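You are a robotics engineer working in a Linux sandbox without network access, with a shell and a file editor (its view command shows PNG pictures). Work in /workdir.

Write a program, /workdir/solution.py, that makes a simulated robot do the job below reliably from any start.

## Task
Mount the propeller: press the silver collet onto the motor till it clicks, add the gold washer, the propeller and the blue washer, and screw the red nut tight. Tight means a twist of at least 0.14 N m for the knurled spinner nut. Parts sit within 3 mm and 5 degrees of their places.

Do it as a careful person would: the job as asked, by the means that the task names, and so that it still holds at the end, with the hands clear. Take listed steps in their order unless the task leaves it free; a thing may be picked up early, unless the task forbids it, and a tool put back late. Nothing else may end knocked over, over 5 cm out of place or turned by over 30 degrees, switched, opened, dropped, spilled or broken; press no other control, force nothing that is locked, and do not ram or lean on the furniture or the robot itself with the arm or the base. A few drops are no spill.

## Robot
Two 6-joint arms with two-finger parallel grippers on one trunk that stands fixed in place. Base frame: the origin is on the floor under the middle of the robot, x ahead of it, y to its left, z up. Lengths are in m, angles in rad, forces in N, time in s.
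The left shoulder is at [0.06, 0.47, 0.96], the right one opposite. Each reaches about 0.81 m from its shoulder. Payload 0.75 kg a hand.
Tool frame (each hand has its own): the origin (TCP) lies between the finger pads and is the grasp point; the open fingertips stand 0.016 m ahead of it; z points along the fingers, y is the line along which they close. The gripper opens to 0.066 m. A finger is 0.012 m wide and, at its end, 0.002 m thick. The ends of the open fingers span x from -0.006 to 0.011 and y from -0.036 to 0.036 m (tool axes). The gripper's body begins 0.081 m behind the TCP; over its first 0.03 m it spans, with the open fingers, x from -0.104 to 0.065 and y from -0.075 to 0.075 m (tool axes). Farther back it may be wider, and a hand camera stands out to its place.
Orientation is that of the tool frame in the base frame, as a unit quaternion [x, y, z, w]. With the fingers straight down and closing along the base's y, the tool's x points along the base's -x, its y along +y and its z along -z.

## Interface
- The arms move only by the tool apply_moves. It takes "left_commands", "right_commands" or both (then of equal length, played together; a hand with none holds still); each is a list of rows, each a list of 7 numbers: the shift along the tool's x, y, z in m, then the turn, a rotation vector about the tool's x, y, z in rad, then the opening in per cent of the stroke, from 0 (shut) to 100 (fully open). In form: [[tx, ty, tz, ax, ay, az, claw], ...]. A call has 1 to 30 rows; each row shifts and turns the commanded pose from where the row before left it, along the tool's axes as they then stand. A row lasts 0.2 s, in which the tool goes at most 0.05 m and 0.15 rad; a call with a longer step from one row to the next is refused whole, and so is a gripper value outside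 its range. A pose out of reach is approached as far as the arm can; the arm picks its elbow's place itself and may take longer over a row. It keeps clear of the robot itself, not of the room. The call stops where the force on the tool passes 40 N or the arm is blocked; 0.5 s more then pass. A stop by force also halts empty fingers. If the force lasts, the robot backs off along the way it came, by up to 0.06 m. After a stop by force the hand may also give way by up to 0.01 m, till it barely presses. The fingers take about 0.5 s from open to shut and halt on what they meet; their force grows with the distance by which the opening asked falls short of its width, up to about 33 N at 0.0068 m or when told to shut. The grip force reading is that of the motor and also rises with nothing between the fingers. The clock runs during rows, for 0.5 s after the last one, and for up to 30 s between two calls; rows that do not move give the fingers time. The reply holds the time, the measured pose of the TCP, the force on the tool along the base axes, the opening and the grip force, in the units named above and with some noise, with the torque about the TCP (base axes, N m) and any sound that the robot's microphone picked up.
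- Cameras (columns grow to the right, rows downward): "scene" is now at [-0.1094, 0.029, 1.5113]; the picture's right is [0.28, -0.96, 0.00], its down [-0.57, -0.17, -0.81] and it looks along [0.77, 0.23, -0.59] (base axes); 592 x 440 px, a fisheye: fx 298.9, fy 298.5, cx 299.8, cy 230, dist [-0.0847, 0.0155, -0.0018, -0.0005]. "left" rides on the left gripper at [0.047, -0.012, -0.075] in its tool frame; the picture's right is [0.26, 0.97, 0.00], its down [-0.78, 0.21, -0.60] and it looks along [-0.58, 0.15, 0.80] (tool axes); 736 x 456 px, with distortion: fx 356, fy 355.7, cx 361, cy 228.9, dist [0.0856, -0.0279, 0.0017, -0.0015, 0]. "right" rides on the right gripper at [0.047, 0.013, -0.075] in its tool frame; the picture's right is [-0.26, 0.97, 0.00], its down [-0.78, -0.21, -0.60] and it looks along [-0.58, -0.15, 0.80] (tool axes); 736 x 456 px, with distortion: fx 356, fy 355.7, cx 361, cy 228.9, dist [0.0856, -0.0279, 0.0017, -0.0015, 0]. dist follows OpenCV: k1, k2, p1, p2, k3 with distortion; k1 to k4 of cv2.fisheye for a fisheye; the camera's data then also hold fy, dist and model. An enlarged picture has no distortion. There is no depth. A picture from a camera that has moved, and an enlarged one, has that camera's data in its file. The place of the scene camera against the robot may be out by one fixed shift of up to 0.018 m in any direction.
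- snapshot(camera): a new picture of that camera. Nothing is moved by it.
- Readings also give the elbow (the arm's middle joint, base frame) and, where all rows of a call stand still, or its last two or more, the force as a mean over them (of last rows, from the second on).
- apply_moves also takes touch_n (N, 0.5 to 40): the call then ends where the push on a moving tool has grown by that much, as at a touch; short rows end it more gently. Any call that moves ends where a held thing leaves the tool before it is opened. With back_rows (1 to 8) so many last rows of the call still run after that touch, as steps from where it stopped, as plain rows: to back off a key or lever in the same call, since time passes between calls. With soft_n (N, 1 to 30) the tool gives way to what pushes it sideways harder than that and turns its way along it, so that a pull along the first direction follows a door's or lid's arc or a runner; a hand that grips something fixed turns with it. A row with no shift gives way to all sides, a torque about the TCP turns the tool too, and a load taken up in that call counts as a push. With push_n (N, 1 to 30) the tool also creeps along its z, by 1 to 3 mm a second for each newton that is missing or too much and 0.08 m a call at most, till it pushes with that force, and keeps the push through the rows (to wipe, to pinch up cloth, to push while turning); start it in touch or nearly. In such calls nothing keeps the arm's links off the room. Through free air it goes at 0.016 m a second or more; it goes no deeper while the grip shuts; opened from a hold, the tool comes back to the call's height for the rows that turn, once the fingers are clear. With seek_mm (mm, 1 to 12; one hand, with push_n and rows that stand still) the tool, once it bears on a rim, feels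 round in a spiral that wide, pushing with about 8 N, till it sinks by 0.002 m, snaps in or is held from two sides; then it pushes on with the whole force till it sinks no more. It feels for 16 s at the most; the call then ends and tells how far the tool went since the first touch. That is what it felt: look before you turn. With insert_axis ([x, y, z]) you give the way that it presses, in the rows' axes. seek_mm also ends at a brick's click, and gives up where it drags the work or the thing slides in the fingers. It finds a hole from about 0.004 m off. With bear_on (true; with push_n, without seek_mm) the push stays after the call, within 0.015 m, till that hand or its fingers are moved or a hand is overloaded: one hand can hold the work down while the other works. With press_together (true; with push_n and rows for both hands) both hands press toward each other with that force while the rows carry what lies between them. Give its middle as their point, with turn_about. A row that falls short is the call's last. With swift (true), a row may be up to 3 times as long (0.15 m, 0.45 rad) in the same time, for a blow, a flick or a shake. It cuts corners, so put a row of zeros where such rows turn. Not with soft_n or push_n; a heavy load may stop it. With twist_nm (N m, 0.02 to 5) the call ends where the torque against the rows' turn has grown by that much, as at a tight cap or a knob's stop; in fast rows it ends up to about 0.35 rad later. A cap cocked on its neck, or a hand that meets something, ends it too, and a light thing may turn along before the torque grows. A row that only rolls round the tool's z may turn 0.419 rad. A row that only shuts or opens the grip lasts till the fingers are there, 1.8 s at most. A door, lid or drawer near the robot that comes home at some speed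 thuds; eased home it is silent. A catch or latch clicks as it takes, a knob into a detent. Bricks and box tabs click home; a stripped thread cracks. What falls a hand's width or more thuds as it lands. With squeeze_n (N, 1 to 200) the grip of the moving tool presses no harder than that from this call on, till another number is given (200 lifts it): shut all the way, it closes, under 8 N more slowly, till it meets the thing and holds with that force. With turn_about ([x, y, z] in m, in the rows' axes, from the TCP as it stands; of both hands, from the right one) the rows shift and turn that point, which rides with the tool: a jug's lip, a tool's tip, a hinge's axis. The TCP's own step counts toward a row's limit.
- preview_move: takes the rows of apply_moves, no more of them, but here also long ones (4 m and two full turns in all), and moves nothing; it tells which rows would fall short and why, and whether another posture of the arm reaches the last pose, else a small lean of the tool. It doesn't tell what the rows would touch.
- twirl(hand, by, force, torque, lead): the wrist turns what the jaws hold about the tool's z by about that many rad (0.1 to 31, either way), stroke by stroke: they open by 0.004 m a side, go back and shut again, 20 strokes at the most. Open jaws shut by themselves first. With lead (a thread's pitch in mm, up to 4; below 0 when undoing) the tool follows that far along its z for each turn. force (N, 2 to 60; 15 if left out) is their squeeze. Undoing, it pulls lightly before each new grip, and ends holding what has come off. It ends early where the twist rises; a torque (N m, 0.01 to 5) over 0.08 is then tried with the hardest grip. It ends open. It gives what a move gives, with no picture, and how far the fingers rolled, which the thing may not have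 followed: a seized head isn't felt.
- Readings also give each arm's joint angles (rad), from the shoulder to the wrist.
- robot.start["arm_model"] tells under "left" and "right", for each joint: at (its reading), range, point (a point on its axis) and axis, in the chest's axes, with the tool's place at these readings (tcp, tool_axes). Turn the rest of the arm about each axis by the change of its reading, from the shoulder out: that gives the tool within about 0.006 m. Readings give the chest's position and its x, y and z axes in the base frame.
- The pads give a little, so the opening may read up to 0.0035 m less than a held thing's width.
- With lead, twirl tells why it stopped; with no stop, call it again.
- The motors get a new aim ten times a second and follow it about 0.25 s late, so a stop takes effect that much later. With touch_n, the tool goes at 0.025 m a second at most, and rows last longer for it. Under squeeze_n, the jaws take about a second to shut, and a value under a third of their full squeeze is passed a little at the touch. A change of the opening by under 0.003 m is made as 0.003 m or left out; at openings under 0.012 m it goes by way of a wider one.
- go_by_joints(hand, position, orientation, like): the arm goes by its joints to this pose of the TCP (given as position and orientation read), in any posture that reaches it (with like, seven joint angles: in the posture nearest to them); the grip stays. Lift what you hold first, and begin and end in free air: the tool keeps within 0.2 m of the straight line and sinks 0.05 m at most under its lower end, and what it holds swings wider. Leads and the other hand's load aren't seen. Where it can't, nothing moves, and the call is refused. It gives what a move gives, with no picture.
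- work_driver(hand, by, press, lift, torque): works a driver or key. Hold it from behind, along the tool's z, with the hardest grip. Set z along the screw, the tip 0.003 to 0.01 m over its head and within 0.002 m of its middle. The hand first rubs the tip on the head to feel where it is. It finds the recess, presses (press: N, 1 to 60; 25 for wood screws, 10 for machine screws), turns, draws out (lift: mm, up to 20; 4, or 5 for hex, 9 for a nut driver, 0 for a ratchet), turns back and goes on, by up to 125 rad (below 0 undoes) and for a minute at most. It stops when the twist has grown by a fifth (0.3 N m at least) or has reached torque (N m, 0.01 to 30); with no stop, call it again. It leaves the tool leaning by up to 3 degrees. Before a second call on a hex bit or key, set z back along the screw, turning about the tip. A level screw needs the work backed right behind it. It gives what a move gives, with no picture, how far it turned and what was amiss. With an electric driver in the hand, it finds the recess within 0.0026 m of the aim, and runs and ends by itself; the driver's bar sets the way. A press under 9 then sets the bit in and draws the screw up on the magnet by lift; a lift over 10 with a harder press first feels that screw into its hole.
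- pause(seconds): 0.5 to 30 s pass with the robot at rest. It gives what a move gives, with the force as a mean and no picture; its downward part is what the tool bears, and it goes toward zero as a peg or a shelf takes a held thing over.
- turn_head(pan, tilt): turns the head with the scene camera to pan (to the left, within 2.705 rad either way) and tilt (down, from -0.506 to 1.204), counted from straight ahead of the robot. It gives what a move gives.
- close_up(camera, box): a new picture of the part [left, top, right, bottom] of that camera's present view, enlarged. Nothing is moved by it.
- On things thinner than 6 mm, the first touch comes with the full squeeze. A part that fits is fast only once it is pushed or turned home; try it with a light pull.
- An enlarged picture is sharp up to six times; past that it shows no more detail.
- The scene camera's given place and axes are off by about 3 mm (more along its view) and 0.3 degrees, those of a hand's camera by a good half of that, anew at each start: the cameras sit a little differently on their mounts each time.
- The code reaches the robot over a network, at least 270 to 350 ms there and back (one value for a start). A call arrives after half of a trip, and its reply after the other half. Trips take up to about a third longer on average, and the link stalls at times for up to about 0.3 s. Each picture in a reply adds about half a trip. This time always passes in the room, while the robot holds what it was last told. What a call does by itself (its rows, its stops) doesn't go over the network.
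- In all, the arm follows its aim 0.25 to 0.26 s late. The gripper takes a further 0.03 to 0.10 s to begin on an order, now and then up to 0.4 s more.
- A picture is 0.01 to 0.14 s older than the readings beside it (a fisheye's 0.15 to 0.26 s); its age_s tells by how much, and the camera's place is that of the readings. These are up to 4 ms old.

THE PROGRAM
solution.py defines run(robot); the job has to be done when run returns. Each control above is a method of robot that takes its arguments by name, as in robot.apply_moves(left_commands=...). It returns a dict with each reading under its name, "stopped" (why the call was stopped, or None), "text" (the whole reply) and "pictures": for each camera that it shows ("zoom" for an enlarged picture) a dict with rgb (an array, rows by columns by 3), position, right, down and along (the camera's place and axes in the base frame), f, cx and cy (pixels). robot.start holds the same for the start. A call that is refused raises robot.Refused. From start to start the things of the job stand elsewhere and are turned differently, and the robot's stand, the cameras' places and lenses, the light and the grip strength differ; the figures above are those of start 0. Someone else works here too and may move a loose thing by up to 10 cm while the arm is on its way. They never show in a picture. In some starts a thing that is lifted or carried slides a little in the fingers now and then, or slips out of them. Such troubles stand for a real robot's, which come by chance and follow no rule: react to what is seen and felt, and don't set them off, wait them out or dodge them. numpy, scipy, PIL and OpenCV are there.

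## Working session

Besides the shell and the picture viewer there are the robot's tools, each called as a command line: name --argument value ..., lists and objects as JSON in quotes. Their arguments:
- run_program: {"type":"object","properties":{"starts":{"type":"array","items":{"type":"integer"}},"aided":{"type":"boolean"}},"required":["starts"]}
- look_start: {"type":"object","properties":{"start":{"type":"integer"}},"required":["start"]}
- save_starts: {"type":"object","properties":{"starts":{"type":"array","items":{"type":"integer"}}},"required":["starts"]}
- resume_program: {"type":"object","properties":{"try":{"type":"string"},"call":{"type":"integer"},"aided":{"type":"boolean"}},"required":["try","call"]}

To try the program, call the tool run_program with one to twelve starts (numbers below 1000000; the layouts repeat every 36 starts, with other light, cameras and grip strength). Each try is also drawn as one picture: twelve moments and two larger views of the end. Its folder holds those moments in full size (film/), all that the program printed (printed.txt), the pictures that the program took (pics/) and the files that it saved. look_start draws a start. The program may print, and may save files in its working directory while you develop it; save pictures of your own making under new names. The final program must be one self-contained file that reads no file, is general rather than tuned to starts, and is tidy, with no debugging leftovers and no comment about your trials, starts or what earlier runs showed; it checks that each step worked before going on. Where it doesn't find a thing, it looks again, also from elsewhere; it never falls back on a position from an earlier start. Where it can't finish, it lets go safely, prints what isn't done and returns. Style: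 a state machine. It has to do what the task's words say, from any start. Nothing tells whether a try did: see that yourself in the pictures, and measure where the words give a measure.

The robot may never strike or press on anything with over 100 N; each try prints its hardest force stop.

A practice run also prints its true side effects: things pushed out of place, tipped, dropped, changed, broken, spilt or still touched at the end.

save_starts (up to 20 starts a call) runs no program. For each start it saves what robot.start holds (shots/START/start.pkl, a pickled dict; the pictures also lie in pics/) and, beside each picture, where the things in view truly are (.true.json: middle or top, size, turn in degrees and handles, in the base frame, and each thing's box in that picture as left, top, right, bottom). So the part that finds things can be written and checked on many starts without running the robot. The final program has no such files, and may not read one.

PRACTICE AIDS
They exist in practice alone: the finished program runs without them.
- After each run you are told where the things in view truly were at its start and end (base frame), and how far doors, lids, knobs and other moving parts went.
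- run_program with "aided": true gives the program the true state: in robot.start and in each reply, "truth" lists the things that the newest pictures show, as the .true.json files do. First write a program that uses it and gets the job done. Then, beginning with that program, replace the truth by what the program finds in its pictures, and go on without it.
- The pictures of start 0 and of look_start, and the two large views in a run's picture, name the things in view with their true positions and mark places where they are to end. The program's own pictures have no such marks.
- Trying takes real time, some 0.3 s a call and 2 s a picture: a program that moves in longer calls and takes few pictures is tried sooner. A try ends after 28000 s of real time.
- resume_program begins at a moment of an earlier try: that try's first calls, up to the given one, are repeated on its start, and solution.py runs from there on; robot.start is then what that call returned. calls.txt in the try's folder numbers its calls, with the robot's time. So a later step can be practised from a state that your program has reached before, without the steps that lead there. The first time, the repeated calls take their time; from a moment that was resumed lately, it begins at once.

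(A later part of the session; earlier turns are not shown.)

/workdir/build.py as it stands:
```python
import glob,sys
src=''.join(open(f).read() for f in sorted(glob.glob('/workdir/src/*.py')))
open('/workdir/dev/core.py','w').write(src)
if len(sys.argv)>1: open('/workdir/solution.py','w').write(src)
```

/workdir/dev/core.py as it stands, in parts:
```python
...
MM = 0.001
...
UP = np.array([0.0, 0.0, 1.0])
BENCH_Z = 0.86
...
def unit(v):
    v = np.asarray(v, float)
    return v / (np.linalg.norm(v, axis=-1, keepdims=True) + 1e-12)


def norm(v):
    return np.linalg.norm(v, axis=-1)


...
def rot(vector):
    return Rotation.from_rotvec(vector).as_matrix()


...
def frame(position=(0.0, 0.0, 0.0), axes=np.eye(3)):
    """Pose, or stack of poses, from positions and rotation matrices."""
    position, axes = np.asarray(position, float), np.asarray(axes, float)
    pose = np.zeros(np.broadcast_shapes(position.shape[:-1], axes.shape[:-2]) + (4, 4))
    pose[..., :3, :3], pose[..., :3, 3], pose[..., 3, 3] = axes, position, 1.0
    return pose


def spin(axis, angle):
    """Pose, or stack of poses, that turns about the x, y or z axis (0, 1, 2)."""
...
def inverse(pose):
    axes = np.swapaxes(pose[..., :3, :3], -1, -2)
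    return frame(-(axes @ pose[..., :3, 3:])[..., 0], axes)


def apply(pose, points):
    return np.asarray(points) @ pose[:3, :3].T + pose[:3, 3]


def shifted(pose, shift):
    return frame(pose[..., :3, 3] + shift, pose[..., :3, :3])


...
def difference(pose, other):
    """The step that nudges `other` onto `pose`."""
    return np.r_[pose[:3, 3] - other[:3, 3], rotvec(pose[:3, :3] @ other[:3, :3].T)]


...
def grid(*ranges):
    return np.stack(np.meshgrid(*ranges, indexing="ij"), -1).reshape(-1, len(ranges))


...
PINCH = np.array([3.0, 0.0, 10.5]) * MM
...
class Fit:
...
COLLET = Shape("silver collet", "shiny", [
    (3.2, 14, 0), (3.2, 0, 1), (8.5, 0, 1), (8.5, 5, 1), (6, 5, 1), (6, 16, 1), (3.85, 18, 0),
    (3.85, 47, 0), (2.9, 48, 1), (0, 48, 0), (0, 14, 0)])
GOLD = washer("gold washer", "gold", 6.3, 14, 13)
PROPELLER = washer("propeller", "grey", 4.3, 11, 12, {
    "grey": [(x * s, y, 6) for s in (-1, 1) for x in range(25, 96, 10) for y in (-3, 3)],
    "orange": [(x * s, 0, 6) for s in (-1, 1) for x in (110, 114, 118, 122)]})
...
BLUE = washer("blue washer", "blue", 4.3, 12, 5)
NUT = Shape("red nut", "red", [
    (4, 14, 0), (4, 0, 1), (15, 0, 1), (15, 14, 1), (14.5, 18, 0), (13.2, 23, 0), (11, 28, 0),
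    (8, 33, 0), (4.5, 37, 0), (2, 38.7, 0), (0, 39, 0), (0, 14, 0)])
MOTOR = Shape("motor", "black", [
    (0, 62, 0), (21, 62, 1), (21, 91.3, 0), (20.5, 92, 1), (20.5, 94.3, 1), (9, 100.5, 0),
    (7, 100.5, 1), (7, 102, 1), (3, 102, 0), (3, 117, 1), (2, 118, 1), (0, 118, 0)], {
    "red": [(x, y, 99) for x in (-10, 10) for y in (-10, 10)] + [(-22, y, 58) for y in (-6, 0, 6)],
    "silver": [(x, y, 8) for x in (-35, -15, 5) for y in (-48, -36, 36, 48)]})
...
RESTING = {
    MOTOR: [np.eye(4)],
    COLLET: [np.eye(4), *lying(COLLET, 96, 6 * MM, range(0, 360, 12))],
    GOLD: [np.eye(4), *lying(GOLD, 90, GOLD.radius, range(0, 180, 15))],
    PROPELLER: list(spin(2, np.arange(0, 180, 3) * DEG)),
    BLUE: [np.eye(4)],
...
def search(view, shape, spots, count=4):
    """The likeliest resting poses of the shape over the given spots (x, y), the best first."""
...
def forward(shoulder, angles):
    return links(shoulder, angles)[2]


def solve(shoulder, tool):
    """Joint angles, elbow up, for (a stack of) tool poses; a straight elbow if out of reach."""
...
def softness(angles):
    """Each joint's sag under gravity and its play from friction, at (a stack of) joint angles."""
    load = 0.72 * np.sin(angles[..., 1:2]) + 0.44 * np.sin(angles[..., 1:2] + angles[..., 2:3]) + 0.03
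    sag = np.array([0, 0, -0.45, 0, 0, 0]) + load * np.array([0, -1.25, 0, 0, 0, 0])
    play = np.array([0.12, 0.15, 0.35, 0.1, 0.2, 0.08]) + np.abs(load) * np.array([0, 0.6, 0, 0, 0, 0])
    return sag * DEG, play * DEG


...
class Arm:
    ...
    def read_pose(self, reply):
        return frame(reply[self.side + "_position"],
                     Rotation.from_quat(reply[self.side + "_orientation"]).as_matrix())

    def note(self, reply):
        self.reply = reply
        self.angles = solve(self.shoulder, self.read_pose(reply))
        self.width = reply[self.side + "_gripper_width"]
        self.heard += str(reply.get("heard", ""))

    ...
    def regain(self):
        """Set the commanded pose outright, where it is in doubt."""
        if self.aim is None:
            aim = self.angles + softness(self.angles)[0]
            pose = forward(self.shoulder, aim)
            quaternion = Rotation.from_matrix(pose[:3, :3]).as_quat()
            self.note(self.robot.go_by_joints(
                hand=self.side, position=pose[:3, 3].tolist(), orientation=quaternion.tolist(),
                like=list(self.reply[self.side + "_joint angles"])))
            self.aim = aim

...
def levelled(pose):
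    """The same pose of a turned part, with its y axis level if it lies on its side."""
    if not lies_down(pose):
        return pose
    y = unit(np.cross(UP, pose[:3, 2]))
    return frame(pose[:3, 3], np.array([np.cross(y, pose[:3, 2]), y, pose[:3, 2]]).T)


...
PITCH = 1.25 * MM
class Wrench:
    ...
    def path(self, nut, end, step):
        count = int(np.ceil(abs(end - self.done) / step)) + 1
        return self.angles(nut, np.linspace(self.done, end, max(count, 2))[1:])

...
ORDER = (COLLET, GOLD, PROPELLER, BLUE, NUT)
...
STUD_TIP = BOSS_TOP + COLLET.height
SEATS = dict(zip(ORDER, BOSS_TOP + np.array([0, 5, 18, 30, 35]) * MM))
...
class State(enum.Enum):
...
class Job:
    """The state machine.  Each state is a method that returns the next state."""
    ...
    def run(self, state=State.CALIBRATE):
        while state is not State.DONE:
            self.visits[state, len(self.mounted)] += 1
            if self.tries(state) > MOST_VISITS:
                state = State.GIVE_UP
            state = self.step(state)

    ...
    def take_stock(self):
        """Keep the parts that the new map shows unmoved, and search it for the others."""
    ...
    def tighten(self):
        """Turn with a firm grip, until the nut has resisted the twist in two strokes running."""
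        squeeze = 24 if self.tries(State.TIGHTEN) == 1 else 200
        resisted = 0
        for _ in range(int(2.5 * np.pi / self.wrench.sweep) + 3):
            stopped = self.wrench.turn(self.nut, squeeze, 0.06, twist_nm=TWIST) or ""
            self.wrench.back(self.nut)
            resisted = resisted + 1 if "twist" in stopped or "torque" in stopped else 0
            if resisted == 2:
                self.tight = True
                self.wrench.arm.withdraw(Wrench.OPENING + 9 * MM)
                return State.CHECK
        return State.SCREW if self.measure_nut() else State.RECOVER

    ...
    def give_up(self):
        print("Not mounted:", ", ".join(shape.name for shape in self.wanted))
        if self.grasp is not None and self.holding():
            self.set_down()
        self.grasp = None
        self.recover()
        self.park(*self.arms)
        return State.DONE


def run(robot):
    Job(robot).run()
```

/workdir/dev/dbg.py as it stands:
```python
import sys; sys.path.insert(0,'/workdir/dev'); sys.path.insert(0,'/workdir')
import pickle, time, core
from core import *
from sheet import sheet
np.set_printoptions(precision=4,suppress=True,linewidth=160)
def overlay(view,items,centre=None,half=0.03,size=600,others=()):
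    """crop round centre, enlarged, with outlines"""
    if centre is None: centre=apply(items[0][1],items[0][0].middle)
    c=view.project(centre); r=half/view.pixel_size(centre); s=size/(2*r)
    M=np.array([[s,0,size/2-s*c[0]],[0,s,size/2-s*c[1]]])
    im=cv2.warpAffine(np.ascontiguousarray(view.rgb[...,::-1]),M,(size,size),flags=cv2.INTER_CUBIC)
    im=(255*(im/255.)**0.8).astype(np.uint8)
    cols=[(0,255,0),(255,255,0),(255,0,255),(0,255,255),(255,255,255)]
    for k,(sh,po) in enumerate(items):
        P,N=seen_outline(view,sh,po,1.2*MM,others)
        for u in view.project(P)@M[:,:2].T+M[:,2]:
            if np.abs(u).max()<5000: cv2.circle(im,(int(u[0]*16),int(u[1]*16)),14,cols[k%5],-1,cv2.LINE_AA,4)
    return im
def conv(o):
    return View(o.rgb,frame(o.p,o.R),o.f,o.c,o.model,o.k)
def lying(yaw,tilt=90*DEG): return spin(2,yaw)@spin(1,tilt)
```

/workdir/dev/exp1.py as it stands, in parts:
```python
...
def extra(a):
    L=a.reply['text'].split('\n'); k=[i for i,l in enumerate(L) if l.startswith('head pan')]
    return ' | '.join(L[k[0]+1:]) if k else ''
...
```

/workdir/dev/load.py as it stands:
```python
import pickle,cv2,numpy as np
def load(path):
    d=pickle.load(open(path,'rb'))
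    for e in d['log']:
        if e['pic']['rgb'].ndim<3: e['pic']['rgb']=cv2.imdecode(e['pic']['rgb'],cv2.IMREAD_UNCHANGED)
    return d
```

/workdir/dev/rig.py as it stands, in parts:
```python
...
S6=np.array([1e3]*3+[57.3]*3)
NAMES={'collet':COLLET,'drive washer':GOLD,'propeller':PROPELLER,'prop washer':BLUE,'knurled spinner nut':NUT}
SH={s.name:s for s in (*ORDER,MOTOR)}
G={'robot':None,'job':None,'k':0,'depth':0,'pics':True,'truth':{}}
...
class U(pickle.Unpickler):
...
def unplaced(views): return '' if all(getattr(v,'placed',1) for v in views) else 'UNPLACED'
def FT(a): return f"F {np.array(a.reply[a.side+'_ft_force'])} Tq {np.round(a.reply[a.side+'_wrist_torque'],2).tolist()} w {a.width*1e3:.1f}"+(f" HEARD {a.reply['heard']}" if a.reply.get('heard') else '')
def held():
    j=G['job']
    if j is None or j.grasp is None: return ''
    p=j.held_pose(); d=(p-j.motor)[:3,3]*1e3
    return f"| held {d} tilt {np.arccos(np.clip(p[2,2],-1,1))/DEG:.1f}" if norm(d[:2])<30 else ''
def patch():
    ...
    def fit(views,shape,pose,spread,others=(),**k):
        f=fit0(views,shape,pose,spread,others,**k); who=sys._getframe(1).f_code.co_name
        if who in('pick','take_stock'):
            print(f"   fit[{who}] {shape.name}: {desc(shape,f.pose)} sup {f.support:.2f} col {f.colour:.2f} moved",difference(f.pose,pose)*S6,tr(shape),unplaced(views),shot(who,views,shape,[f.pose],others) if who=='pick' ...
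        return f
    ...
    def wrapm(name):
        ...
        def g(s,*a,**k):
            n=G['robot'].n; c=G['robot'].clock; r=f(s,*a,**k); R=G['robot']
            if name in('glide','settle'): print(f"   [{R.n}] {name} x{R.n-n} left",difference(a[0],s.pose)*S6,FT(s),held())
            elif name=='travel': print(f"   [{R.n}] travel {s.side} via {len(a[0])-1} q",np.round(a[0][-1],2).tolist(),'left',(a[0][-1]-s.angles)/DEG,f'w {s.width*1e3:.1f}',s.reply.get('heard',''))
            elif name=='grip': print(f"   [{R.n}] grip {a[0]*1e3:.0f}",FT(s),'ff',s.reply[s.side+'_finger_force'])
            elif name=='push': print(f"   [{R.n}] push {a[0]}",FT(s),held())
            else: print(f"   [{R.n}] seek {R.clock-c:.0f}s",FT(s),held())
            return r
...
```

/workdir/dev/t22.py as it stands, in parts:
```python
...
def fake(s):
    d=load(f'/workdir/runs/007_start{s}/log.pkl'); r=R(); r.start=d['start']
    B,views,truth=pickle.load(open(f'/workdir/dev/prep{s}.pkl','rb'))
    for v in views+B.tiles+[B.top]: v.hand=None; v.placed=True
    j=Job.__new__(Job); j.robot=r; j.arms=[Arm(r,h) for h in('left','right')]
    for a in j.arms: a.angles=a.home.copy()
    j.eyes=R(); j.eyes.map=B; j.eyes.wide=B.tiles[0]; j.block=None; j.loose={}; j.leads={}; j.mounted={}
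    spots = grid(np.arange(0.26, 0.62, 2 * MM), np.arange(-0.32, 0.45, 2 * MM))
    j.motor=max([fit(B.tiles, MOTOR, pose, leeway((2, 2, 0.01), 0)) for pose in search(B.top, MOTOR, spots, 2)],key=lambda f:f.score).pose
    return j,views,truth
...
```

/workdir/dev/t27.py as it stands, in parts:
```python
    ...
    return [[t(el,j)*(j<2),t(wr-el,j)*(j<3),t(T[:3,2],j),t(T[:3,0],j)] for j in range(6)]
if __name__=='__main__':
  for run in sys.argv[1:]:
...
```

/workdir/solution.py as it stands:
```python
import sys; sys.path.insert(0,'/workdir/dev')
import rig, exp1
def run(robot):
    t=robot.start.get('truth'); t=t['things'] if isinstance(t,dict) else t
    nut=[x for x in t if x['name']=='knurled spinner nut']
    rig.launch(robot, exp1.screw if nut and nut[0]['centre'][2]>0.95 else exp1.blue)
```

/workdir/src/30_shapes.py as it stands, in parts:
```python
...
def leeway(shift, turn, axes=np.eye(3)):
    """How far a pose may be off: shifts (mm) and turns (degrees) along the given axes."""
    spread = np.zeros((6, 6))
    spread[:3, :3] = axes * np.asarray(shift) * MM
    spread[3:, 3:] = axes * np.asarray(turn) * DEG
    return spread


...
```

```bash
cd /workdir; python3 build.py; cat > dev/mock.py <<'E'
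"""kinematic mock: exercises the state machine with stubbed vision"""
import rig, core, sys, pickle, time, os, traceback
from rig import *
from load import load
class R: pass
def world(s):
    p=f'/workdir/dev/world{s}.pkl'
    if os.path.exists(p): return pickle.load(open(p,'rb'))
    d=load(f'/workdir/runs/007_start{s}/log.pkl')
    B,views,truth=pickle.load(open(f'/workdir/dev/prep{s}.pkl','rb'))
    for v in views+B.tiles+[B.top]: v.hand=None; v.placed=True
    j=Job.__new__(Job); j.eyes=R(); j.eyes.map=B; j.eyes.wide=B.tiles[0]; j.loose={}; j.leads={}; j.mounted={}; j.failures=[]
    spots = grid(np.arange(0.26, 0.62, 2 * MM), np.arange(-0.32, 0.45, 2 * MM))
    j.motor=max([fit(B.tiles, MOTOR, pose, leeway((2, 2, 0.01), 0)) for pose in search(B.top, MOTOR, spots, 2)],key=lambda f:f.score).pose
    j.take_stock(); loose={}
    for sh,n in zip(ORDER,('collet','drive washer','propeller','prop washer','knurled spinner nut')):
        dd=[norm((apply(p,sh.middle)-truth[n]['centre'])[:2]) for p,_ in j.leads[sh]]
        k=int(np.argmin(dd)); po=j.leads[sh][k][0]
        f=fit(B.tiles+views,sh,shifted(po,unit(j.eyes.wide.eye-po[:3,3])*1.25*(truth[n]['centre'][2]-apply(po,sh.middle)[2])),leeway(2,6))
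        loose[sh.name]=levelled(f.pose)
    B.top.maps={}; 
    out=dict(start={k:v for k,v in d['start'].items()},top=B.top,eye=B.tiles[0].pose,motor=j.motor,loose=loose)
    pickle.dump(out,open(p,'wb')); return out
class Robot:
    class Refused(Exception): pass
    def __init__(s,W,rng,trouble):
        s.start=W['start']; s.parts={SH[n]:p.copy() for n,p in W['loose'].items()}; s.motor=W['motor']; s.n=0; s.clock=0; s.last={}
        s.rng=rng; s.trouble=trouble; s.cmd={}; s.w={}; s.held={}; s.turned=0; s.sh={}; s.screwed=False; s.lift={}
        for h,o in(('left',1),('right',-1)):
            s.cmd[h]=frame(s.start[h+'_position'],Rotation.from_quat(s.start[h+'_orientation']).as_matrix()); s.w[h]=.066; s.held[h]=None; s.sh[h]=np.array([.06,.47*o,.96])
    def pose(s,h):
        q=solve(s.sh[h],s.cmd[h]); p=forward(s.sh[h],q-softness(q)[0])
        if s.held[h]:
            sh,g=s.held[h]; pp=p@g
            if norm((pp-s.motor)[:2,3])<6*MM:
                floor=SEATS[sh] if sh is not NUT else max(SEATS[sh],STUD_TIP-3.6*MM-s.turned/2/np.pi*PITCH)
                p=shifted(p,max(0,BENCH_Z+floor-pp[2,3])*UP)
        return p
    def reply(s,stopped=None,**k):
        s.n+=1; r=dict(stopped=stopped,clock=s.clock,text='',**k)
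        for h in s.cmd:
            p=s.pose(h); r.update({h+'_position':p[:3,3],h+'_orientation':Rotation.from_matrix(p[:3,:3]).as_quat(),h+'_gripper_width':s.w[h],h+'_joint angles':[0]*7,h+'_ft_force':[0,0,0],h+'_wrist_torque':[0,0,0],h+'_finger_force':0})
            if s.held[h]: s.parts[s.held[h][0]]=p@s.held[h][1]
        return r
    def go_by_joints(s,hand,position,orientation,like):
        s.cmd[hand]=frame(position,Rotation.from_quat(orientation).as_matrix()); s.clock+=1; return s.reply()
    def apply_moves(s,left_commands=None,right_commands=None,**k):
        h='left' if left_commands else 'right'; rows=np.array(left_commands or right_commands); extra={}
        assert 1<=len(rows)<=30 and np.isfinite(rows).all() and 0<=rows[:,6].min() and rows[:,6].max()<=100.0001,rows
        if norm(rows[:,:3]).max()>.05 or norm(rows[:,3:6]).max()>.15: print('REFUSED step',norm(rows[:,:3]).max(),norm(rows[:,3:6]).max()); traceback.print_stack(limit=5,file=sys.stdout); raise s.Refused('step')
        s.clock+=.2*len(rows)+.9; o=rows[0,6]/100*.066; p=s.pose(h)
        if o<.001 and not s.held[h]:
            s.w[h]=0
            for sh,pp in s.parts.items():
                l=apply(inverse(pp),apply(p,PINCH))
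                if norm(l[:2])<6*MM and -MM<l[2]<sh.height+2*MM and s.rng.random()>s.trouble: s.held[h]=(sh,inverse(p)@pp); s.w[h]={COLLET:.0105 if l[2]<.018 else .0065,GOLD:.0262,PROPELLER:.0208,BLUE:.023,NUT:.0292}[sh]
        elif o>.001:
            s.w[h]=o
            if s.held[h]:
                sh=s.held[h][0]; s.held[h]=None; pp=s.parts[sh]
                if norm((pp-s.motor)[:2,3])<6*MM: s.parts[sh]=frame((*s.motor[:2,3],pp[2,3] if sh is NUT else BENCH_Z+SEATS[sh]))@spin(2,np.arctan2(pp[1,0],pp[0,0]))
        if 'seek_mm' in k: s.cmd[h]=shifted(s.cmd[h],-.06*UP); s.clock+=12; p=s.pose(h); q=solve(s.sh[h],p); s.cmd[h]=forward(s.sh[h],q+softness(q)[0]); return s.reply('it sank')
        for r in rows:
            before=s.cmd[h]; s.cmd[h]=s.cmd[h]@frame(r[:3],rot(r[3:6]))
            if s.held[h] and s.held[h][0] is NUT and s.parts[NUT][2,3]<BENCH_Z+STUD_TIP and norm((s.parts[NUT]-s.motor)[:2,3])<6*MM:
                s.turned-=difference(s.cmd[h],before)[5]; over=s.turned/2/np.pi*PITCH-(STUD_TIP-3.6*MM-SEATS[NUT])
                if over>0 and 'twist_nm' in k: return s.reply('the twist rose')
        if s.held[h] and s.held[h][0] is COLLET and s.parts[COLLET][2,3]<BENCH_Z+SEATS[COLLET]+2*MM and s.parts[COLLET][2,3]>.95 and s.rng.random()<.4: extra['heard']='snap'
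        if s.held[h] and s.rng.random()<s.trouble/6 and s.parts[s.held[h][0]][2,3]>BENCH_Z+.16:
            sh=s.held[h][0]; s.held[h]=None; s.w[h]=0; s.parts[sh]=shifted(RESTING[sh][s.rng.integers(len(RESTING[sh]))],(s.motor[0,3]-.05,s.motor[1,3]+s.rng.choice([-.2,.2]),BENCH_Z)); return s.reply('the held thing left the tool')
        if s.rng.random()<s.trouble/15: return s.reply('the arm was blocked')
        return s.reply(**extra)
def install(W,rb):
    class V:
        eye=W['eye'][:3,3]; placed=True
    class E:
        def __init__(s,r): s.map=R(); s.map.top=W['top']; s.map.tiles=[V()]; s.wide=V()
        def survey(s): rb.clock+=8
        def from_head(s,*a): rb.clock+=.7; return V()
        def from_hand(s,*a): rb.clock+=1.5; return V()
    def near(shape,pose,d):
        t=rb.parts[shape]; return Fit(t.copy(),.4,.8) if norm(apply(t,shape.middle)-apply(pose,shape.middle))<d else Fit(pose,0,0)
    core.Eyes=E; core.fit=lambda v,shape,pose,*a,**k: near(shape,pose,4*MM)
    core.triangulate=lambda a,b,shape,pose,o: near(shape,pose,.02)
    core.in_fingers=lambda v,shape,pose,*a: near(shape,pose,.02)
    core.on_axis=lambda v,shape,seat,*a: near(shape,seat,.05) if norm((rb.parts[shape]-seat)[:2,3])<.004 else Fit(seat,0,0)
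    core.search=lambda v,shape,*a: [rb.parts[shape]] if norm((rb.parts[shape]-rb.motor)[:2,3])>.01 else []
    Job.is_fast=lambda s: True
if __name__=='__main__':
    trouble=float(sys.argv[1]); G['pics']=False; first=True
    for s in map(int,sys.argv[2:]):
        Wd=world(s); rb=Robot(Wd,np.random.default_rng(s),trouble); install(Wd,rb); G['robot']=rb
        import contextlib
        with open(f'/workdir/dev/mock{s}.txt','w') as f, contextlib.redirect_stdout(f):
            if first: patch(); first=False
            j=Job(rb); j.motor=Wd['motor']; t=time.time()
            try: j.run(State.SURVEY)
            except Exception: traceback.print_exc(file=f)
        L=open(f'/workdir/dev/mock{s}.txt').read().split('\n')
        print(s,'clock',round(rb.clock),'cpu',round(time.time()-t),'calls',rb.n,'mounted',len(j.mounted),' '.join(l.split()[1][:4] for l in L if l.startswith('==')))
        for l in L:
            if any(w in l for w in('plan ','wrench','REFUSED','Error','Not mounted')): print('     ',l.strip())
E
cd dev; time python3 mock.py 0 0 1
```

```text
0 clock 2855 cpu 22 calls 865 mounted 4 SURV INSP CHOO PICK ALIG SEAT PRES RELE CHEC SURV INSP CHOO PICK RECO CHEC SURV INSP CHOO PICK RECO CHEC SURV INSP CHOO PICK RECO CHEC SURV INSP CHOO PICK RECO CHEC SURV INSP CHOO PICK RECO CHEC SURV INSP CHOO PICK RECO CHEC SURV INSP CHOO PICK RECO CHEC SURV INSP CHOO PICK RECO CHEC SURV INSP CHOO PICK ALIG SEAT RELE CHEC SURV INSP CHOO PICK ALIG SEAT RELE CHEC SURV INSP CHOO PICK RECO CHEC SURV INSP CHOO PICK RECO CHEC SURV INSP CHOO PICK RECO CHEC SURV INSP CHOO PICK RECO CHEC SURV INSP CHOO PICK RECO CHEC SURV INSP CHOO PICK RECO CHEC SURV INSP CHOO PICK RECO CHEC SURV INSP CHOO PICK RECO CHEC SURV INSP CHOO PICK RECO CHEC SURV INSP CHOO PICK ALIG SEAT RELE CHEC SURV INSP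 CHOO PICK RECO CHEC SURV INSP CHOO PICK RECO CHEC SURV INSP CHOO PICK RECO CHEC SURV INSP CHOO PICK RECO CHEC SURV INSP CHOO PICK RECO CHEC SURV INSP CHOO PICK RECO CHEC SURV INSP CHOO PICK RECO CHEC SURV INSP CHOO PICK RECO CHEC SURV INSP CHOO PICK RECO CHEC SURV INSP CHOO PICK RECO CHEC SURV INSP CHOO PICK RECO CHEC SURV INSP CHOO PICK RECO CHEC SURV INSP CHOO PICK RECO CHEC SURV INSP CHOO PICK RECO CHEC SURV INSP CHOO PICK RECO CHEC GIVE
      plan silver collet cost 3.0 left h 13.0 lean -45
      plan gold washer cost 1.0 left h 12.0 lean -35
      plan gold washer cost 1.0 left h 12.0 lean -35
      plan gold washer cost 1.0 left h 12.0 lean -35
      plan gold washer cost 1.0 left h 12.0 lean -40
      plan gold washer cost 1.0 left h 12.0 lean -40
      plan gold washer cost 1.0 left h 12.0 lean -30
      plan gold washer cost 1.0 left h 12.0 lean -25
      plan gold washer cost 1.1 left h 12.0 lean -30
      plan gold washer cost 1.5 left h 12.0 lean -25
      plan propeller cost 0.9 left h 9.0 lean -40
      plan blue washer cost 0.0 left h 4.0 lean -40
      plan blue washer cost 0.0 left h 4.0 lean -40
      plan blue washer cost 0.1 right h 4.0 lean -50
      plan blue washer cost 0.1 right h 4.0 lean -50
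      plan blue washer cost 0.4 left h 4.0 lean -45
      plan blue washer cost 0.4 right h 4.0 lean -45
      plan blue washer cost 0.4 right h 4.0 lean -45
      plan blue washer cost 0.6 left h 4.0 lean 30
      plan blue washer cost 0.7 left h 4.0 lean 35
      plan blue washer cost 0.8 left h 4.0 lean 35
      plan red nut cost 0.6 right h 8.5 lean -55
      plan red nut cost 1.6 right h 8.5 lean 50
      plan red nut cost 2.6 right h 8.5 lean -55
      plan red nut cost 3.6 right h 8.5 lean 50
      plan red nut cost 4.6 right h 8.5 lean -55
      plan red nut cost 5.6 right h 8.5 lean 50
      plan red nut cost 0.6 right h 8.0 lean 70 relay 557.7 -139.6 15.0 tilt 90.0@-108
      plan red nut cost 0.6 right h 8.0 lean -100 relay 517.7 -259.6 15.0 tilt 90.0@-108
      plan red nut cost 0.6 right h 8.0 lean -80 relay 557.7 -199.6 15.0 tilt 90.0@-84
      plan red nut cost 0.6 right h 8.5 lean -35 relay 557.7 -139.6 15.0 tilt 90.0@-108
      plan red nut cost 0.6 right h 8.0 lean 100 relay 517.7 -259.6 15.0 tilt 90.0@-108
      plan red nut cost 0.9 right h 8.0 lean -120 relay 517.7 -259.6 15.0 tilt 90.0@-60
      plan red nut cost 1.0 right h 8.0 lean 120 relay 517.7 -259.6 15.0 tilt 90.0@-60
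      plan red nut cost 2.6 right h 8.0 lean 70 relay 557.7 -139.6 15.0 tilt 90.0@-108
      plan red nut cost 2.6 right h 8.0 lean -100 relay 517.7 -259.6 15.0 tilt 90.0@-108
      Not mounted: red nutTraceback (most recent call last):
  File "/workdir/dev/mock.py", line 92, in <module>
    Wd=world(s); rb=Robot(Wd,np.random.default_rng(s),trouble); install(Wd,rb); G['robot']=rb
  File "/workdir/dev/mock.py", line 18, in world
    k=int(np.argmin(dd)); po=j.leads[sh][k][0]
          ~~~~~~~~~^^^^
    return _wrapfunc(a, 'argmin', axis=axis, out=out, **kwds)
    return _wrapit(obj, method, *args, **kwds)
    result = getattr(arr, method)(*args, **kwds)
ValueError: attempt to get argmin of an empty sequence

real	0m37.421s
user	0m36.804s
sys	0m0.428s
```

```bash
cd /workdir/dev; grep -n "== PICK gold" -A14 mock0.txt | head -40
```

```text
53:== PICK gold washer call 49 clock 181 cpu 14 rss 272
54-   [51] travel left via 0 q [-0.81, 0.64, 1.35, 0.69, 0.98, 1.63] left [ 0.1 -0.7  0.3 -0.1  0.2 -0.1] w 41.0 
55-   fit[pick] gold washer: 494.1 180.2 6.7 tilt 1.0@158 sup 0.40 col 0.80 moved [0. 0. 0. 0. 0. 0.]   
56-   [52] glide x1 left [ 0.8 -2.3  7.6 -0.6 -0.6 -0. ] F [0 0 0] Tq [0, 0, 0] w 41.0 
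57-   [57] settle x5 left [-1.   2.3 -6.6  0.6  0.6  0.1] F [0 0 0] Tq [0, 0, 0] w 41.0 
58-   [58] glide x1 left [ 1.  -2.4  7.6 -0.6 -0.6 -0. ] F [0 0 0] Tq [0, 0, 0] w 41.0 
59-   [63] settle x5 left [-1.1  2.4 -6.6  0.6  0.6  0.1] F [0 0 0] Tq [0, 0, 0] w 41.0 
60-   [64] grip 0 F [0 0 0] Tq [0, 0, 0] w 0.0 ff 0
61-== RECOVER gold washer call 64 clock 212 cpu 15 rss 272
62-   [65] grip 12 F [0 0 0] Tq [0, 0, 0] w 12.0 ff 0
63-   [66] travel left via 0 q [-0.81, 0.59, 1.39, 0.75, 0.9, 1.54] left [-0.   0.7 -0.   0.  -0.  -0. ] w 12.0 
64-== CHECK gold washer call 66 clock 215 cpu 15 rss 272
65-   [68] travel left via 0 q [0.52, -0.24, 1.6, -0.0, 1.78, 0.52] left [-0.1  0.3 -0.3  0.1 -0.2  0.1] w 12.0 
66-   on_axis gold washer: 497.7 60.4 113.5 tilt 0.0@0 sup 0.00 col 0.00 off seat [0. 0. 0.]   
67-== SURVEY gold washer call 68 clock 227 cpu 15 rss 272
--
76:== PICK gold washer call 70 clock 246 cpu 15 rss 272
77-   [73] travel left via 2 q [-0.42, 0.55, 1.5, -0.66, 0.73, -1.91] left [-0.  -0.6 -0.   0.  -0.  -0. ] w 41.0 
78-   fit[pick] gold washer: 494.1 180.2 6.7 tilt 1.0@158 sup 0.40 col 0.80 moved [0. 0. 0. 0. 0. 0.]   
79-   [74] glide x1 left [ 1.8 -1.   7.4 -0.3 -0.7 -0.1] F [0 0 0] Tq [0, 0, 0] w 41.0 
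80-   [79] settle x5 left [-2.   0.9 -6.4  0.4  0.8  0. ] F [0 0 0] Tq [0, 0, 0] w 41.0 
81-   [80] glide x1 left [ 2.  -1.1  7.4 -0.4 -0.7 -0.1] F [0 0 0] Tq [0, 0, 0] w 41.0 
82-   [85] settle x5 left [-2.2  1.  -6.4  0.3  0.8 -0. ] F [0 0 0] Tq [0, 0, 0] w 41.0 
83-   [86] grip 0 F [0 0 0] Tq [0, 0, 0] w 0.0 ff 0
84-== RECOVER gold washer call 86 clock 283 cpu 15 rss 272
85-   [87] grip 12 F [0 0 0] Tq [0, 0, 0] w 12.0 ff 0
86-   [88] travel left via 0 q [-0.42, 0.5, 1.54, -0.75, 0.65, -1.8] left [-0.   0.6 -0.  -0.  -0.  -0. ] w 12.0 
87-== CHECK gold washer call 88 clock 287 cpu 15 rss 272
88-   [90] travel left via 0 q [0.52, -0.24, 1.6, -0.0, 1.78, 0.52] left [-0.1  0.3 -0.3 -0.1 -0.2 -0.1] w 12.0 
89-   on_axis gold washer: 497.7 60.4 113.5 tilt 0.0@0 sup 0.00 col 0.00 off seat [0. 0. 0.]   
90-   [92] travel left via 0 q [-0.65, 0.75, 0.65, -0.12, 1.61, 0.73] left [ 0.1 -0.7  0.3  0.1  0.2 -0.1] w 66.0 
--
102:== PICK gold washer call 96 clock 334 cpu 15 rss 272
103-   [99] travel left via 2 q [-0.35, 0.72, 1.21, -0.66, 1.16, -1.48] left [ 0.  -0.7 -0.   0.  -0.   0. ] w 41.0 
104-   fit[pick] gold washer: 494.1 180.2 6.7 tilt 1.0@158 sup 0.40 col 0.80 moved [0. 0. 0. 0. 0. 0.]   
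105-   [100] glide x1 left [ 1.8 -0.6  7.8 -0.3 -0.8 -0.1] F [0 0 0] Tq [0, 0, 0] w 41.0 
106-   [105] settle x5 left [-1.4  0.9 -6.9  0.4  0.7  0. ] F [0 0 0] Tq [0, 0, 0] w 41.0 
107-   [106] glide x1 left [ 2.  -0.7  7.9 -0.3 -0.8 -0.1] F [0 0 0] Tq [0, 0, 0] w 41.0 
108-   [111] settle x5 left [-1.6  0.8 -6.7  0.3  0.7  0.1] F [0 0 0] Tq [0, 0, 0] w 41.0 
109-   [112] grip 0 F [0 0 0] Tq [0, 0, 0] w 0.0 ff 0
```

```bash
cd /workdir/dev; python3 - <<'E'
s=open('mock.py').read()
s=s.replace("q=solve(s.sh[h],s.cmd[h]); p=forward(s.sh[h],q-softness(q)[0])","q=solve(s.sh[h],s.cmd[h]); sg,pl=softness(q); s.q[h]=np.clip(s.q.get(h,q),q-sg-pl,q-sg+pl); p=forward(s.sh[h],s.q[h])")
s=s.replace("s.lift={}","s.q={}")
s=s.replace("before=s.cmd[h]; s.cmd[h]=s.cmd[h]@frame(r[:3],rot(r[3:6]))","before=s.cmd[h]; s.cmd[h]=s.cmd[h]@frame(r[:3],rot(r[3:6])); s.pose(h)")
s=s.replace("    for s in map(int,sys.argv[2:]):\n        Wd","    for s in map(int,sys.argv[2:]): world(s)\n    for s in map(int,sys.argv[2:]):\n        Wd")
s=s.replace("s.cmd[h]=forward(s.sh[h],q+softness(q)[0]); return","s.cmd[h]=forward(s.sh[h],q+softness(q)[0]); s.q[h]=q; return")
open('mock.py','w').write(s)
E
(time python3 mock.py 0 0 1 2 3 4 5 > m1.txt 2>&1 &) ; time python3 mock.py 0 6 7 8 9 10 11 > m2.txt 2>&1; sleep 20; cat m1.txt m2.txt | cut -c1-420
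```

```text
0 clock 1135 cpu 5 calls 298 mounted 4 SURV INSP CHOO PICK ALIG SEAT PRES RELE CHEC SURV INSP CHOO PICK ALIG SEAT RELE CHEC SURV INSP CHOO PICK ALIG SEAT RELE CHEC SURV INSP CHOO PICK ALIG SEAT RELE CHEC SURV INSP CHOO PICK ALIG SEAT ENGA RELE CHEC REAC SCRE TIGH SCRE TIGH SCRE TIGH SCRE TIGH RECO CHEC SURV INSP CHEC SURV INSP SWEE
      plan silver collet cost 3.0 left h 13.0 lean -45
      plan gold washer cost 1.0 left h 12.0 lean -35
      plan propeller cost 0.9 left h 9.0 lean -40
      plan blue washer cost 0.0 left h 4.0 lean -40
      plan red nut cost 0.6 right h 8.5 lean -55
      wrench left sweep 125 lean 40
      AttributeError: 'E' object has no attribute 'around_hand'
1 clock 557 cpu 16 calls 88 mounted 0 SURV INSP CHOO PICK SET_ SURV INSP CHOO SURV INSP CHOO SURV INSP CHOO SURV INSP CHOO SURV INSP CHOO SURV INSP CHOO SURV INSP CHOO SURV INSP CHOO SURV INSP CHOO SURV INSP CHOO SURV INSP CHOO SURV INSP CHOO SURV INSP CHOO SURV INSP CHOO GIVE
      plan silver collet cost 8.1 right h 13.0 lean -100 relay 423.2 -174.4 6.0 tilt 96.0@180
      Not mounted: silver collet, gold washer, propeller, blue washer, red nut
2 clock 897 cpu 19 calls 223 mounted 0 SURV INSP CHOO PICK SET_ SURV INSP CHOO PICK SET_ SURV INSP CHOO PICK SET_ SURV INSP CHOO PICK SET_ SURV INSP CHOO PICK SET_ SURV INSP CHOO PICK SET_ SURV INSP CHOO PICK SET_ SURV INSP CHOO PICK SET_ SURV INSP CHOO PICK SET_ SURV INSP CHOO PICK SET_ SURV INSP CHOO PICK SET_ SURV INSP CHOO PICK SET_ SURV INSP CHOO PICK SET_ SURV INSP CHOO PICK SET_ SURV INSP CHOO PICK SET_ GIVE
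      plan silver collet cost 8.1 right h 13.0 lean -100 relay 469.3 -253.8 6.0 tilt 96.0@-108
      plan silver collet cost 24.1 right h 13.0 lean -100 relay 469.3 -253.8 6.0 tilt 96.0@-108
      plan silver collet cost 24.1 right h 13.0 lean -100 relay 469.3 -253.8 6.0 tilt 96.0@-108
      plan silver collet cost 24.1 right h 13.0 lean -100 relay 469.3 -253.8 6.0 tilt 96.0@-108
      plan silver collet cost 24.1 right h 13.0 lean -100 relay 469.3 -253.8 6.0 tilt 96.0@-108
      plan silver collet cost 24.1 right h 13.0 lean -100 relay 469.3 -253.8 6.0 tilt 96.0@-108
      plan silver collet cost 24.1 right h 13.0 lean -100 relay 469.3 -253.8 6.0 tilt 96.0@-108
      plan silver collet cost 24.1 right h 13.0 lean -100 relay 469.3 -253.8 6.0 tilt 96.0@-108
      plan silver collet cost 24.1 right h 13.0 lean -100 relay 469.3 -253.8 6.0 tilt 96.0@-108
      plan silver collet cost 24.1 right h 13.0 lean -100 relay 469.3 -253.8 6.0 tilt 96.0@-108
      plan silver collet cost 24.1 right h 13.0 lean -100 relay 469.3 -253.8 6.0 tilt 96.0@-108
      plan silver collet cost 24.1 right h 13.0 lean -100 relay 469.3 -253.8 6.0 tilt 96.0@-108
      plan silver collet cost 24.1 right h 13.0 lean -100 relay 469.3 -253.8 6.0 tilt 96.0@-108
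      plan silver collet cost 24.1 right h 13.0 lean -100 relay 469.3 -253.8 6.0 tilt 96.0@-108
      plan silver collet cost 24.1 right h 13.0 lean -100 relay 469.3 -253.8 6.0 tilt 96.0@-108
      Not mounted: silver collet, gold washer, propeller, blue washer, red nut
3 clock 1395 cpu 8 calls 303 mounted 4 SURV INSP CHOO PICK ALIG SEAT PRES RELE CHEC SURV INSP CHOO PICK ALIG SEAT RELE CHEC SURV INSP CHOO PICK SET_ SURV INSP CHOO PICK ALIG SEAT RELE CHEC SURV INSP CHOO PICK ALIG SEAT RELE CHEC SURV INSP CHOO PICK ALIG SEAT ENGA RELE CHEC REAC SCRE TIGH SCRE TIGH SCRE TIGH SCRE TIGH SCRE RECO CHEC SURV INSP CHEC SURV INSP SWEE
      plan silver collet cost 3.2 left h 13.0 lean -45
      plan gold washer cost 1.0 left h 12.0 lean -35
      plan red nut cost 0.4 left h 8.0 lean 110 relay 486.7 353.4 15.0 tilt 90.0@-156
      plan propeller cost 0.7 left h 9.0 lean -40
      plan blue washer cost 0.0 left h 4.0 lean -35
      plan red nut cost 0.7 left h 8.5 lean -55
      wrench left sweep 320 lean 0
      AttributeError: 'E' object has no attribute 'around_hand'
4 clock 558 cpu 21 calls 88 mounted 0 SURV INSP CHOO PICK SET_ SURV INSP CHOO SURV INSP CHOO SURV INSP CHOO SURV INSP CHOO SURV INSP CHOO SURV INSP CHOO SURV INSP CHOO SURV INSP CHOO SURV INSP CHOO SURV INSP CHOO SURV INSP CHOO SURV INSP CHOO SURV INSP CHOO SURV INSP CHOO GIVE
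      plan silver collet cost 7.9 right h 13.0 lean -100 relay 424.7 -158.8 6.0 tilt 96.0@-60
      Not mounted: silver collet, gold washer, propeller, blue washer, red nut
5 clock 525 cpu 16 calls 87 mounted 0 SURV INSP CHOO PICK SET_ SURV INSP CHOO SURV INSP CHOO SURV INSP CHOO SURV INSP CHOO SURV INSP CHOO SURV INSP CHOO SURV INSP CHOO SURV INSP CHOO SURV INSP CHOO SURV INSP CHOO SURV INSP CHOO SURV INSP CHOO SURV INSP CHOO SURV INSP CHOO GIVE
      plan silver collet cost 8.5 right h 13.0 lean -100 relay 463.1 -184.8 6.0 tilt 96.0@180
      Not mounted: silver collet, gold washer, propeller, blue washer, red nut
6 clock 24 cpu 0 calls 18 mounted 0 SURV RECO RECO RECO RECO RECO RECO RECO RECO RECO RECO RECO RECO RECO RECO RECO GIVE
      Not mounted: silver collet, gold washer, propeller, blue washer, red nut
7 clock 172 cpu 3 calls 36 mounted 0 SURV INSP CHOO PICK ALIG SEAT PRES RELE CHEC SURV INSP CHEC SURV INSP SWEE
      plan silver collet cost 18.0 left h 13.0 lean -55
      AttributeError: 'E' object has no attribute 'around_hand'
8 clock 1065 cpu 9 calls 270 mounted 4 SURV INSP CHOO PICK ALIG SEAT PRES RELE CHEC SURV INSP CHOO PICK ALIG SEAT RELE CHEC SURV INSP CHOO PICK ALIG SEAT RELE CHEC SURV INSP CHOO PICK ALIG SEAT RELE CHEC SURV INSP CHOO PICK ALIG SEAT ENGA RELE CHEC REAC SCRE TIGH SCRE TIGH SCRE TIGH SCRE TIGH RECO CHEC REAC RECO CHEC REAC RECO CHEC REAC RECO CHEC REAC RECO CHEC REAC RECO CHEC REAC RECO CHEC REAC RECO CHEC REAC RECO C
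      plan silver collet cost 3.1 right h 13.0 lean -45
      plan gold washer cost 1.0 right h 12.0 lean -35
      plan propeller cost 0.8 left h 9.0 lean -45
      plan blue washer cost 0.0 right h 4.0 lean -35
      plan red nut cost 0.2 right h 8.5 lean -45
      wrench left sweep 145 lean 20
      wrench left sweep 145 lean 20
      wrench left sweep 145 lean 20
      wrench left sweep 145 lean 20
      wrench left sweep 145 lean 20
      wrench left sweep 145 lean 20
      wrench left sweep 145 lean 20
      wrench left sweep 145 lean 20
      wrench left sweep 145 lean 20
      wrench left sweep 145 lean 20
      wrench left sweep 145 lean 20
      wrench left sweep 145 lean 20
      wrench left sweep 145 lean 20
      wrench left sweep 145 lean 20
      wrench left sweep 145 lean 20
      Not mounted: red nut
9 clock 1460 cpu 9 calls 387 mounted 4 SURV INSP CHOO PICK ALIG SEAT PRES RELE CHEC SURV INSP CHOO PICK ALIG SEAT RELE CHEC SURV INSP CHOO PICK ALIG SEAT RELE CHEC SURV INSP CHOO PICK ALIG SEAT RELE CHEC SURV INSP CHOO PICK ALIG SEAT ENGA RELE CHEC REAC SCRE TIGH SCRE TIGH SCRE TIGH SCRE TIGH RECO CHEC REAC SCRE RECO CHEC REAC SCRE RECO CHEC REAC SCRE RECO CHEC REAC SCRE RECO CHEC REAC SCRE RECO CHEC REAC SCRE RECO C
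      plan silver collet cost 3.1 left h 13.0 lean -55
      plan gold washer cost 1.0 right h 12.0 lean -35
      plan propeller cost 1.3 left h 9.0 lean -40
      plan blue washer cost 0.0 right h 4.0 lean -35
      plan red nut cost 0.1 right h 8.5 lean -50
      wrench left sweep 130 lean 30
      wrench left sweep 130 lean 30
      wrench left sweep 130 lean 30
      wrench left sweep 130 lean 30
      wrench left sweep 130 lean 30
      wrench left sweep 130 lean 30
      wrench left sweep 130 lean 30
      wrench left sweep 130 lean 30
      wrench left sweep 130 lean 30
      wrench left sweep 130 lean 30
      wrench left sweep 130 lean 30
      wrench left sweep 130 lean 30
      wrench left sweep 130 lean 30
      Not mounted: red nut
10 clock 426 cpu 22 calls 69 mounted 0 SURV INSP CHOO SURV INSP CHOO SURV INSP CHOO SURV INSP CHOO SURV INSP CHOO SURV INSP CHOO SURV INSP CHOO SURV INSP CHOO SURV INSP CHOO SURV INSP CHOO SURV INSP CHOO SURV INSP CHOO SURV INSP CHOO SURV INSP CHOO SURV INSP CHOO GIVE
      Not mounted: silver collet, gold washer, propeller, blue washer, red nut
11 clock 1206 cpu 10 calls 331 mounted 4 SURV INSP CHOO PICK ALIG SEAT PRES RELE CHEC SURV INSP CHOO PICK ALIG SEAT RELE CHEC SURV INSP CHOO PICK SET_ SURV INSP CHOO PICK ALIG SEAT RELE CHEC SURV INSP CHOO PICK ALIG SEAT RELE CHEC SURV INSP CHOO PICK ALIG SEAT ENGA RELE CHEC REAC SCRE TIGH SCRE TIGH SCRE TIGH SCRE TIGH SCRE RECO CHEC REAC RECO CHEC REAC RECO CHEC REAC RECO CHEC REAC RECO CHEC REAC RECO CHEC REAC RECO
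      plan silver collet cost 3.4 right h 13.0 lean -55
      plan gold washer cost 1.0 right h 12.0 lean -35
      plan red nut cost 0.2 right h 8.0 lean -110 relay 502.1 -327.4 15.0 tilt 90.0@-60
      plan propeller cost 1.2 left h 9.0 lean -45
      plan blue washer cost 0.0 right h 4.0 lean -35
      plan red nut cost 0.6 right h 8.5 lean -45
      wrench right sweep 120 lean 30
      wrench right sweep 120 lean 30
      wrench right sweep 120 lean 30
      wrench right sweep 120 lean 30
      wrench right sweep 120 lean 30
      wrench right sweep 120 lean 30
      wrench right sweep 120 lean 30
      wrench right sweep 120 lean 30
      wrench right sweep 120 lean 30
      wrench right sweep 120 lean 30
      wrench right sweep 120 lean 30
      wrench right sweep 120 lean 30
      wrench right sweep 120 lean 30
      wrench right sweep 120 lean 30
      wrench right sweep 120 lean 30
      Not mounted: red nut
real	2m14.102s
user	2m11.455s
sys	0m0.709s

real	2m32.582s
user	2m30.563s
sys	0m0.750s
```

```bash
cd /workdir/dev; head -12 mock6.txt; echo; sed -n 1,200p mock1.txt | grep -A28 "== SET_DOWN" | head -50; grep -A14 "== ENGAGE" mock0.txt | head -50; grep -B2 -A12 "== PRESS" mock7.txt | head -40
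```

```text
== SURVEY  call 0 clock 0 cpu 79 rss 287
   [2] travel left via 0 q [0.53, -0.24, 1.6, -0.0, 1.78, 0.53] left [ 0.  0. -0. -0.  0.  0.] w 66.0 
SURVEY was interrupted: the pose is out of reach
== RECOVER  call 2 clock 7 cpu 79 rss 287
   [3] grip 66 F [0 0 0] Tq [0, 0, 0] w 66.0 ff 0
RECOVER was interrupted: the pose is out of reach
== RECOVER  call 3 clock 8 cpu 79 rss 287
   [4] grip 66 F [0 0 0] Tq [0, 0, 0] w 66.0 ff 0
RECOVER was interrupted: the pose is out of reach
== RECOVER  call 4 clock 9 cpu 79 rss 287
   [5] grip 66 F [0 0 0] Tq [0, 0, 0] w 66.0 ff 0
RECOVER was interrupted: the pose is out of reach

== SET_DOWN silver collet call 22 clock 100 cpu 73 rss 286
   [24] travel right via 0 q [0.65, 0.71, 1.11, 0.04, 1.38, 0.64] left [-0.  0. -0.  0.  0. -0.] w 10.5 
   [25] glide x1 left [-0.  0. -0. -0.  0.  0.] F [0 0 0] Tq [0, 0, 0] w 10.5 
   [26] glide x1 left [-0.  0. -0. -0.  0.  0.] F [0 0 0] Tq [0, 0, 0] w 10.5 
   [27] push -3 F [0 0 0] Tq [0, 0, 0] w 10.5 
   [28] grip 25 F [0 0 0] Tq [0, 0, 0] w 25.0 ff 0
   [29] travel right via 0 q [0.65, 0.65, 1.18, 0.04, 1.27, 0.63] left [ 0.  0.  0. -0. -0.  0.] w 25.0 
== SURVEY silver collet call 29 clock 123 cpu 73 rss 286
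   [30] travel right via 0 q [-0.52, -0.24, 1.6, 0.0, 1.78, -0.52] left [ 0.  0.  0. -0. -0.  0.] w 25.0 
== INSPECT silver collet call 30 clock 138 cpu 74 rss 286
   [32] travel right via 0 q [0.84, 0.45, 1.47, -0.55, 1.07, -1.72] left [-0.  0. -0.  0. -0. -0.] w 66.0 
== CHOOSE silver collet call 32 clock 150 cpu 74 rss 286
== SURVEY silver collet call 32 clock 150 cpu 74 rss 286
   [34] travel right via 0 q [-0.52, -0.24, 1.6, 0.0, 1.78, -0.52] left [ 0.  0.  0. -0. -0.  0.] w 66.0 
== INSPECT silver collet call 34 clock 168 cpu 74 rss 286
   [36] travel right via 0 q [0.84, 0.45, 1.47, -0.55, 1.07, -1.72] left [-0.  0. -0.  0. -0. -0.] w 66.0 
== CHOOSE silver collet call 36 clock 180 cpu 75 rss 286
== SURVEY silver collet call 36 clock 180 cpu 75 rss 286
   [38] travel right via 0 q [-0.52, -0.24, 1.6, 0.0, 1.78, -0.52] left [ 0.  0.  0. -0. -0.  0.] w 66.0 
== INSPECT silver collet call 38 clock 198 cpu 76 rss 286
   [40] travel right via 0 q [0.84, 0.45, 1.47, -0.55, 1.07, -1.72] left [-0.  0. -0.  0. -0. -0.] w 66.0 
== CHOOSE silver collet call 40 clock 210 cpu 76 rss 286
== SURVEY silver collet call 40 clock 210 cpu 77 rss 286
   [42] travel right via 0 q [-0.52, -0.24, 1.6, 0.0, 1.78, -0.52] left [ 0.  0.  0. -0. -0.  0.] w 66.0 
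== INSPECT silver collet call 42 clock 229 cpu 77 rss 286
   [44] travel right via 0 q [0.84, 0.45, 1.47, -0.55, 1.07, -1.72] left [-0.  0. -0.  0. -0. -0.] w 66.0 
== CHOOSE silver collet call 44 clock 240 cpu 77 rss 286
== SURVEY silver collet call 44 clock 240 cpu 78 rss 286
   [46] travel right via 0 q [-0.52, -0.24, 1.6, 0.0, 1.78, -0.52] left [ 0.  0.  0. -0. -0.  0.] w 66.0 
== ENGAGE red nut call 91 clock 438 cpu 70 rss 286
== RELEASE red nut call 93 clock 441 cpu 70 rss 286
   [94] grip 43 F [0 0 0] Tq [0, 0, 0] w 43.0 ff 0
   [95] travel right via 0 q [0.68, 0.96, 0.47, 0.81, 1.07, 2.05] left [ 0.  0.  0.  0. -0.  0.] w 43.0 
== CHECK red nut call 95 clock 444 cpu 70 rss 286
   [97] travel right via 0 q [-0.52, -0.24, 1.6, 0.0, 1.78, -0.52] left [-0.  0.  0.  0. -0. -0.] w 43.0 
   on_axis red nut: 497.7 60.4 165.9 tilt 0.0@0 sup 0.40 col 0.80 off seat [0.  0.  9.4]   
== REACH red nut call 97 clock 455 cpu 70 rss 286
   [99] travel left via 0 q [-0.97, 0.9, 0.39, 0.67, 1.55, -1.26] left [-0.  0.  0.  0. -0. -0.] w 50.0 
   [100] travel left via 0 q [-0.97, 1.0, 0.39, 0.67, 1.55, -1.26] left [-0.  0.  0.  0. -0. -0.] w 50.0 
   [100] settle x0 left [ 0. -0. -0.  0.  0. -0.] F [0 0 0] Tq [0, 0, 0] w 50.0 
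   on_axis red nut: 497.7 60.4 165.9 tilt 0.0@0 sup 0.40 col 0.80 off seat [0.  0.  9.4]   
   wrench left sweep 125 lean 40
== SCREW red nut call 100 clock 469 cpu 70 rss 286
   [101] grip 0 F [0 0 0] Tq [0, 0, 0] w 29.2 ff 0
   [20] settle x0 left [ 0. -0. -1.  0.  0. -0.] F [0 0 0] Tq [0, 0, 0] w 10.5 | held [  0.   0. 126.] tilt 0.0
   [21] seek 13s F [0 0 0] Tq [0, 0, 0] w 10.5 | held [ -0.3   0.  102. ] tilt 0.1
== PRESS silver collet call 21 clock 104 cpu 82 rss 287
   [23] glide x2 left [ 0.1 -0.  -1.  -0.  -0.   0. ] F [0 0 0] Tq [0, 0, 0] w 10.5 | held [ -0.1   0.  102. ] tilt 0.0
   [24] push -8 F [0 0 0] Tq [0, 0, 0] w 10.5 | held [ -3.1   2.1 102. ] tilt 1.4
   [25] push -13 F [0 0 0] Tq [0, 0, 0] w 10.5 HEARD snap | held [-6.9  6.1 83.7] tilt 3.6
   [26] push 0 F [0 0 0] Tq [0, 0, 0] w 10.5 | held [-6.9  6.1 83.7] tilt 3.6
== RELEASE silver collet call 26 clock 113 cpu 82 rss 287
   [27] grip 25 F [0 0 0] Tq [0, 0, 0] w 25.0 ff 0
   [28] travel left via 0 q [-0.42, 0.27, 1.75, -1.17, 0.68, -1.5] left [ 0.  0. -0.  0.  0. -0.] w 25.0 
== CHECK silver collet call 28 clock 116 cpu 82 rss 287
   [30] travel left via 0 q [0.52, -0.24, 1.6, -0.0, 1.78, 0.52] left [-0.  0.  0. -0.  0. -0.] w 25.0 
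== SURVEY silver collet call 30 clock 127 cpu 82 rss 287
== INSPECT silver collet call 30 clock 135 cpu 82 rss 287
== CHECK silver collet call 30 clock 135 cpu 82 rss 287
```

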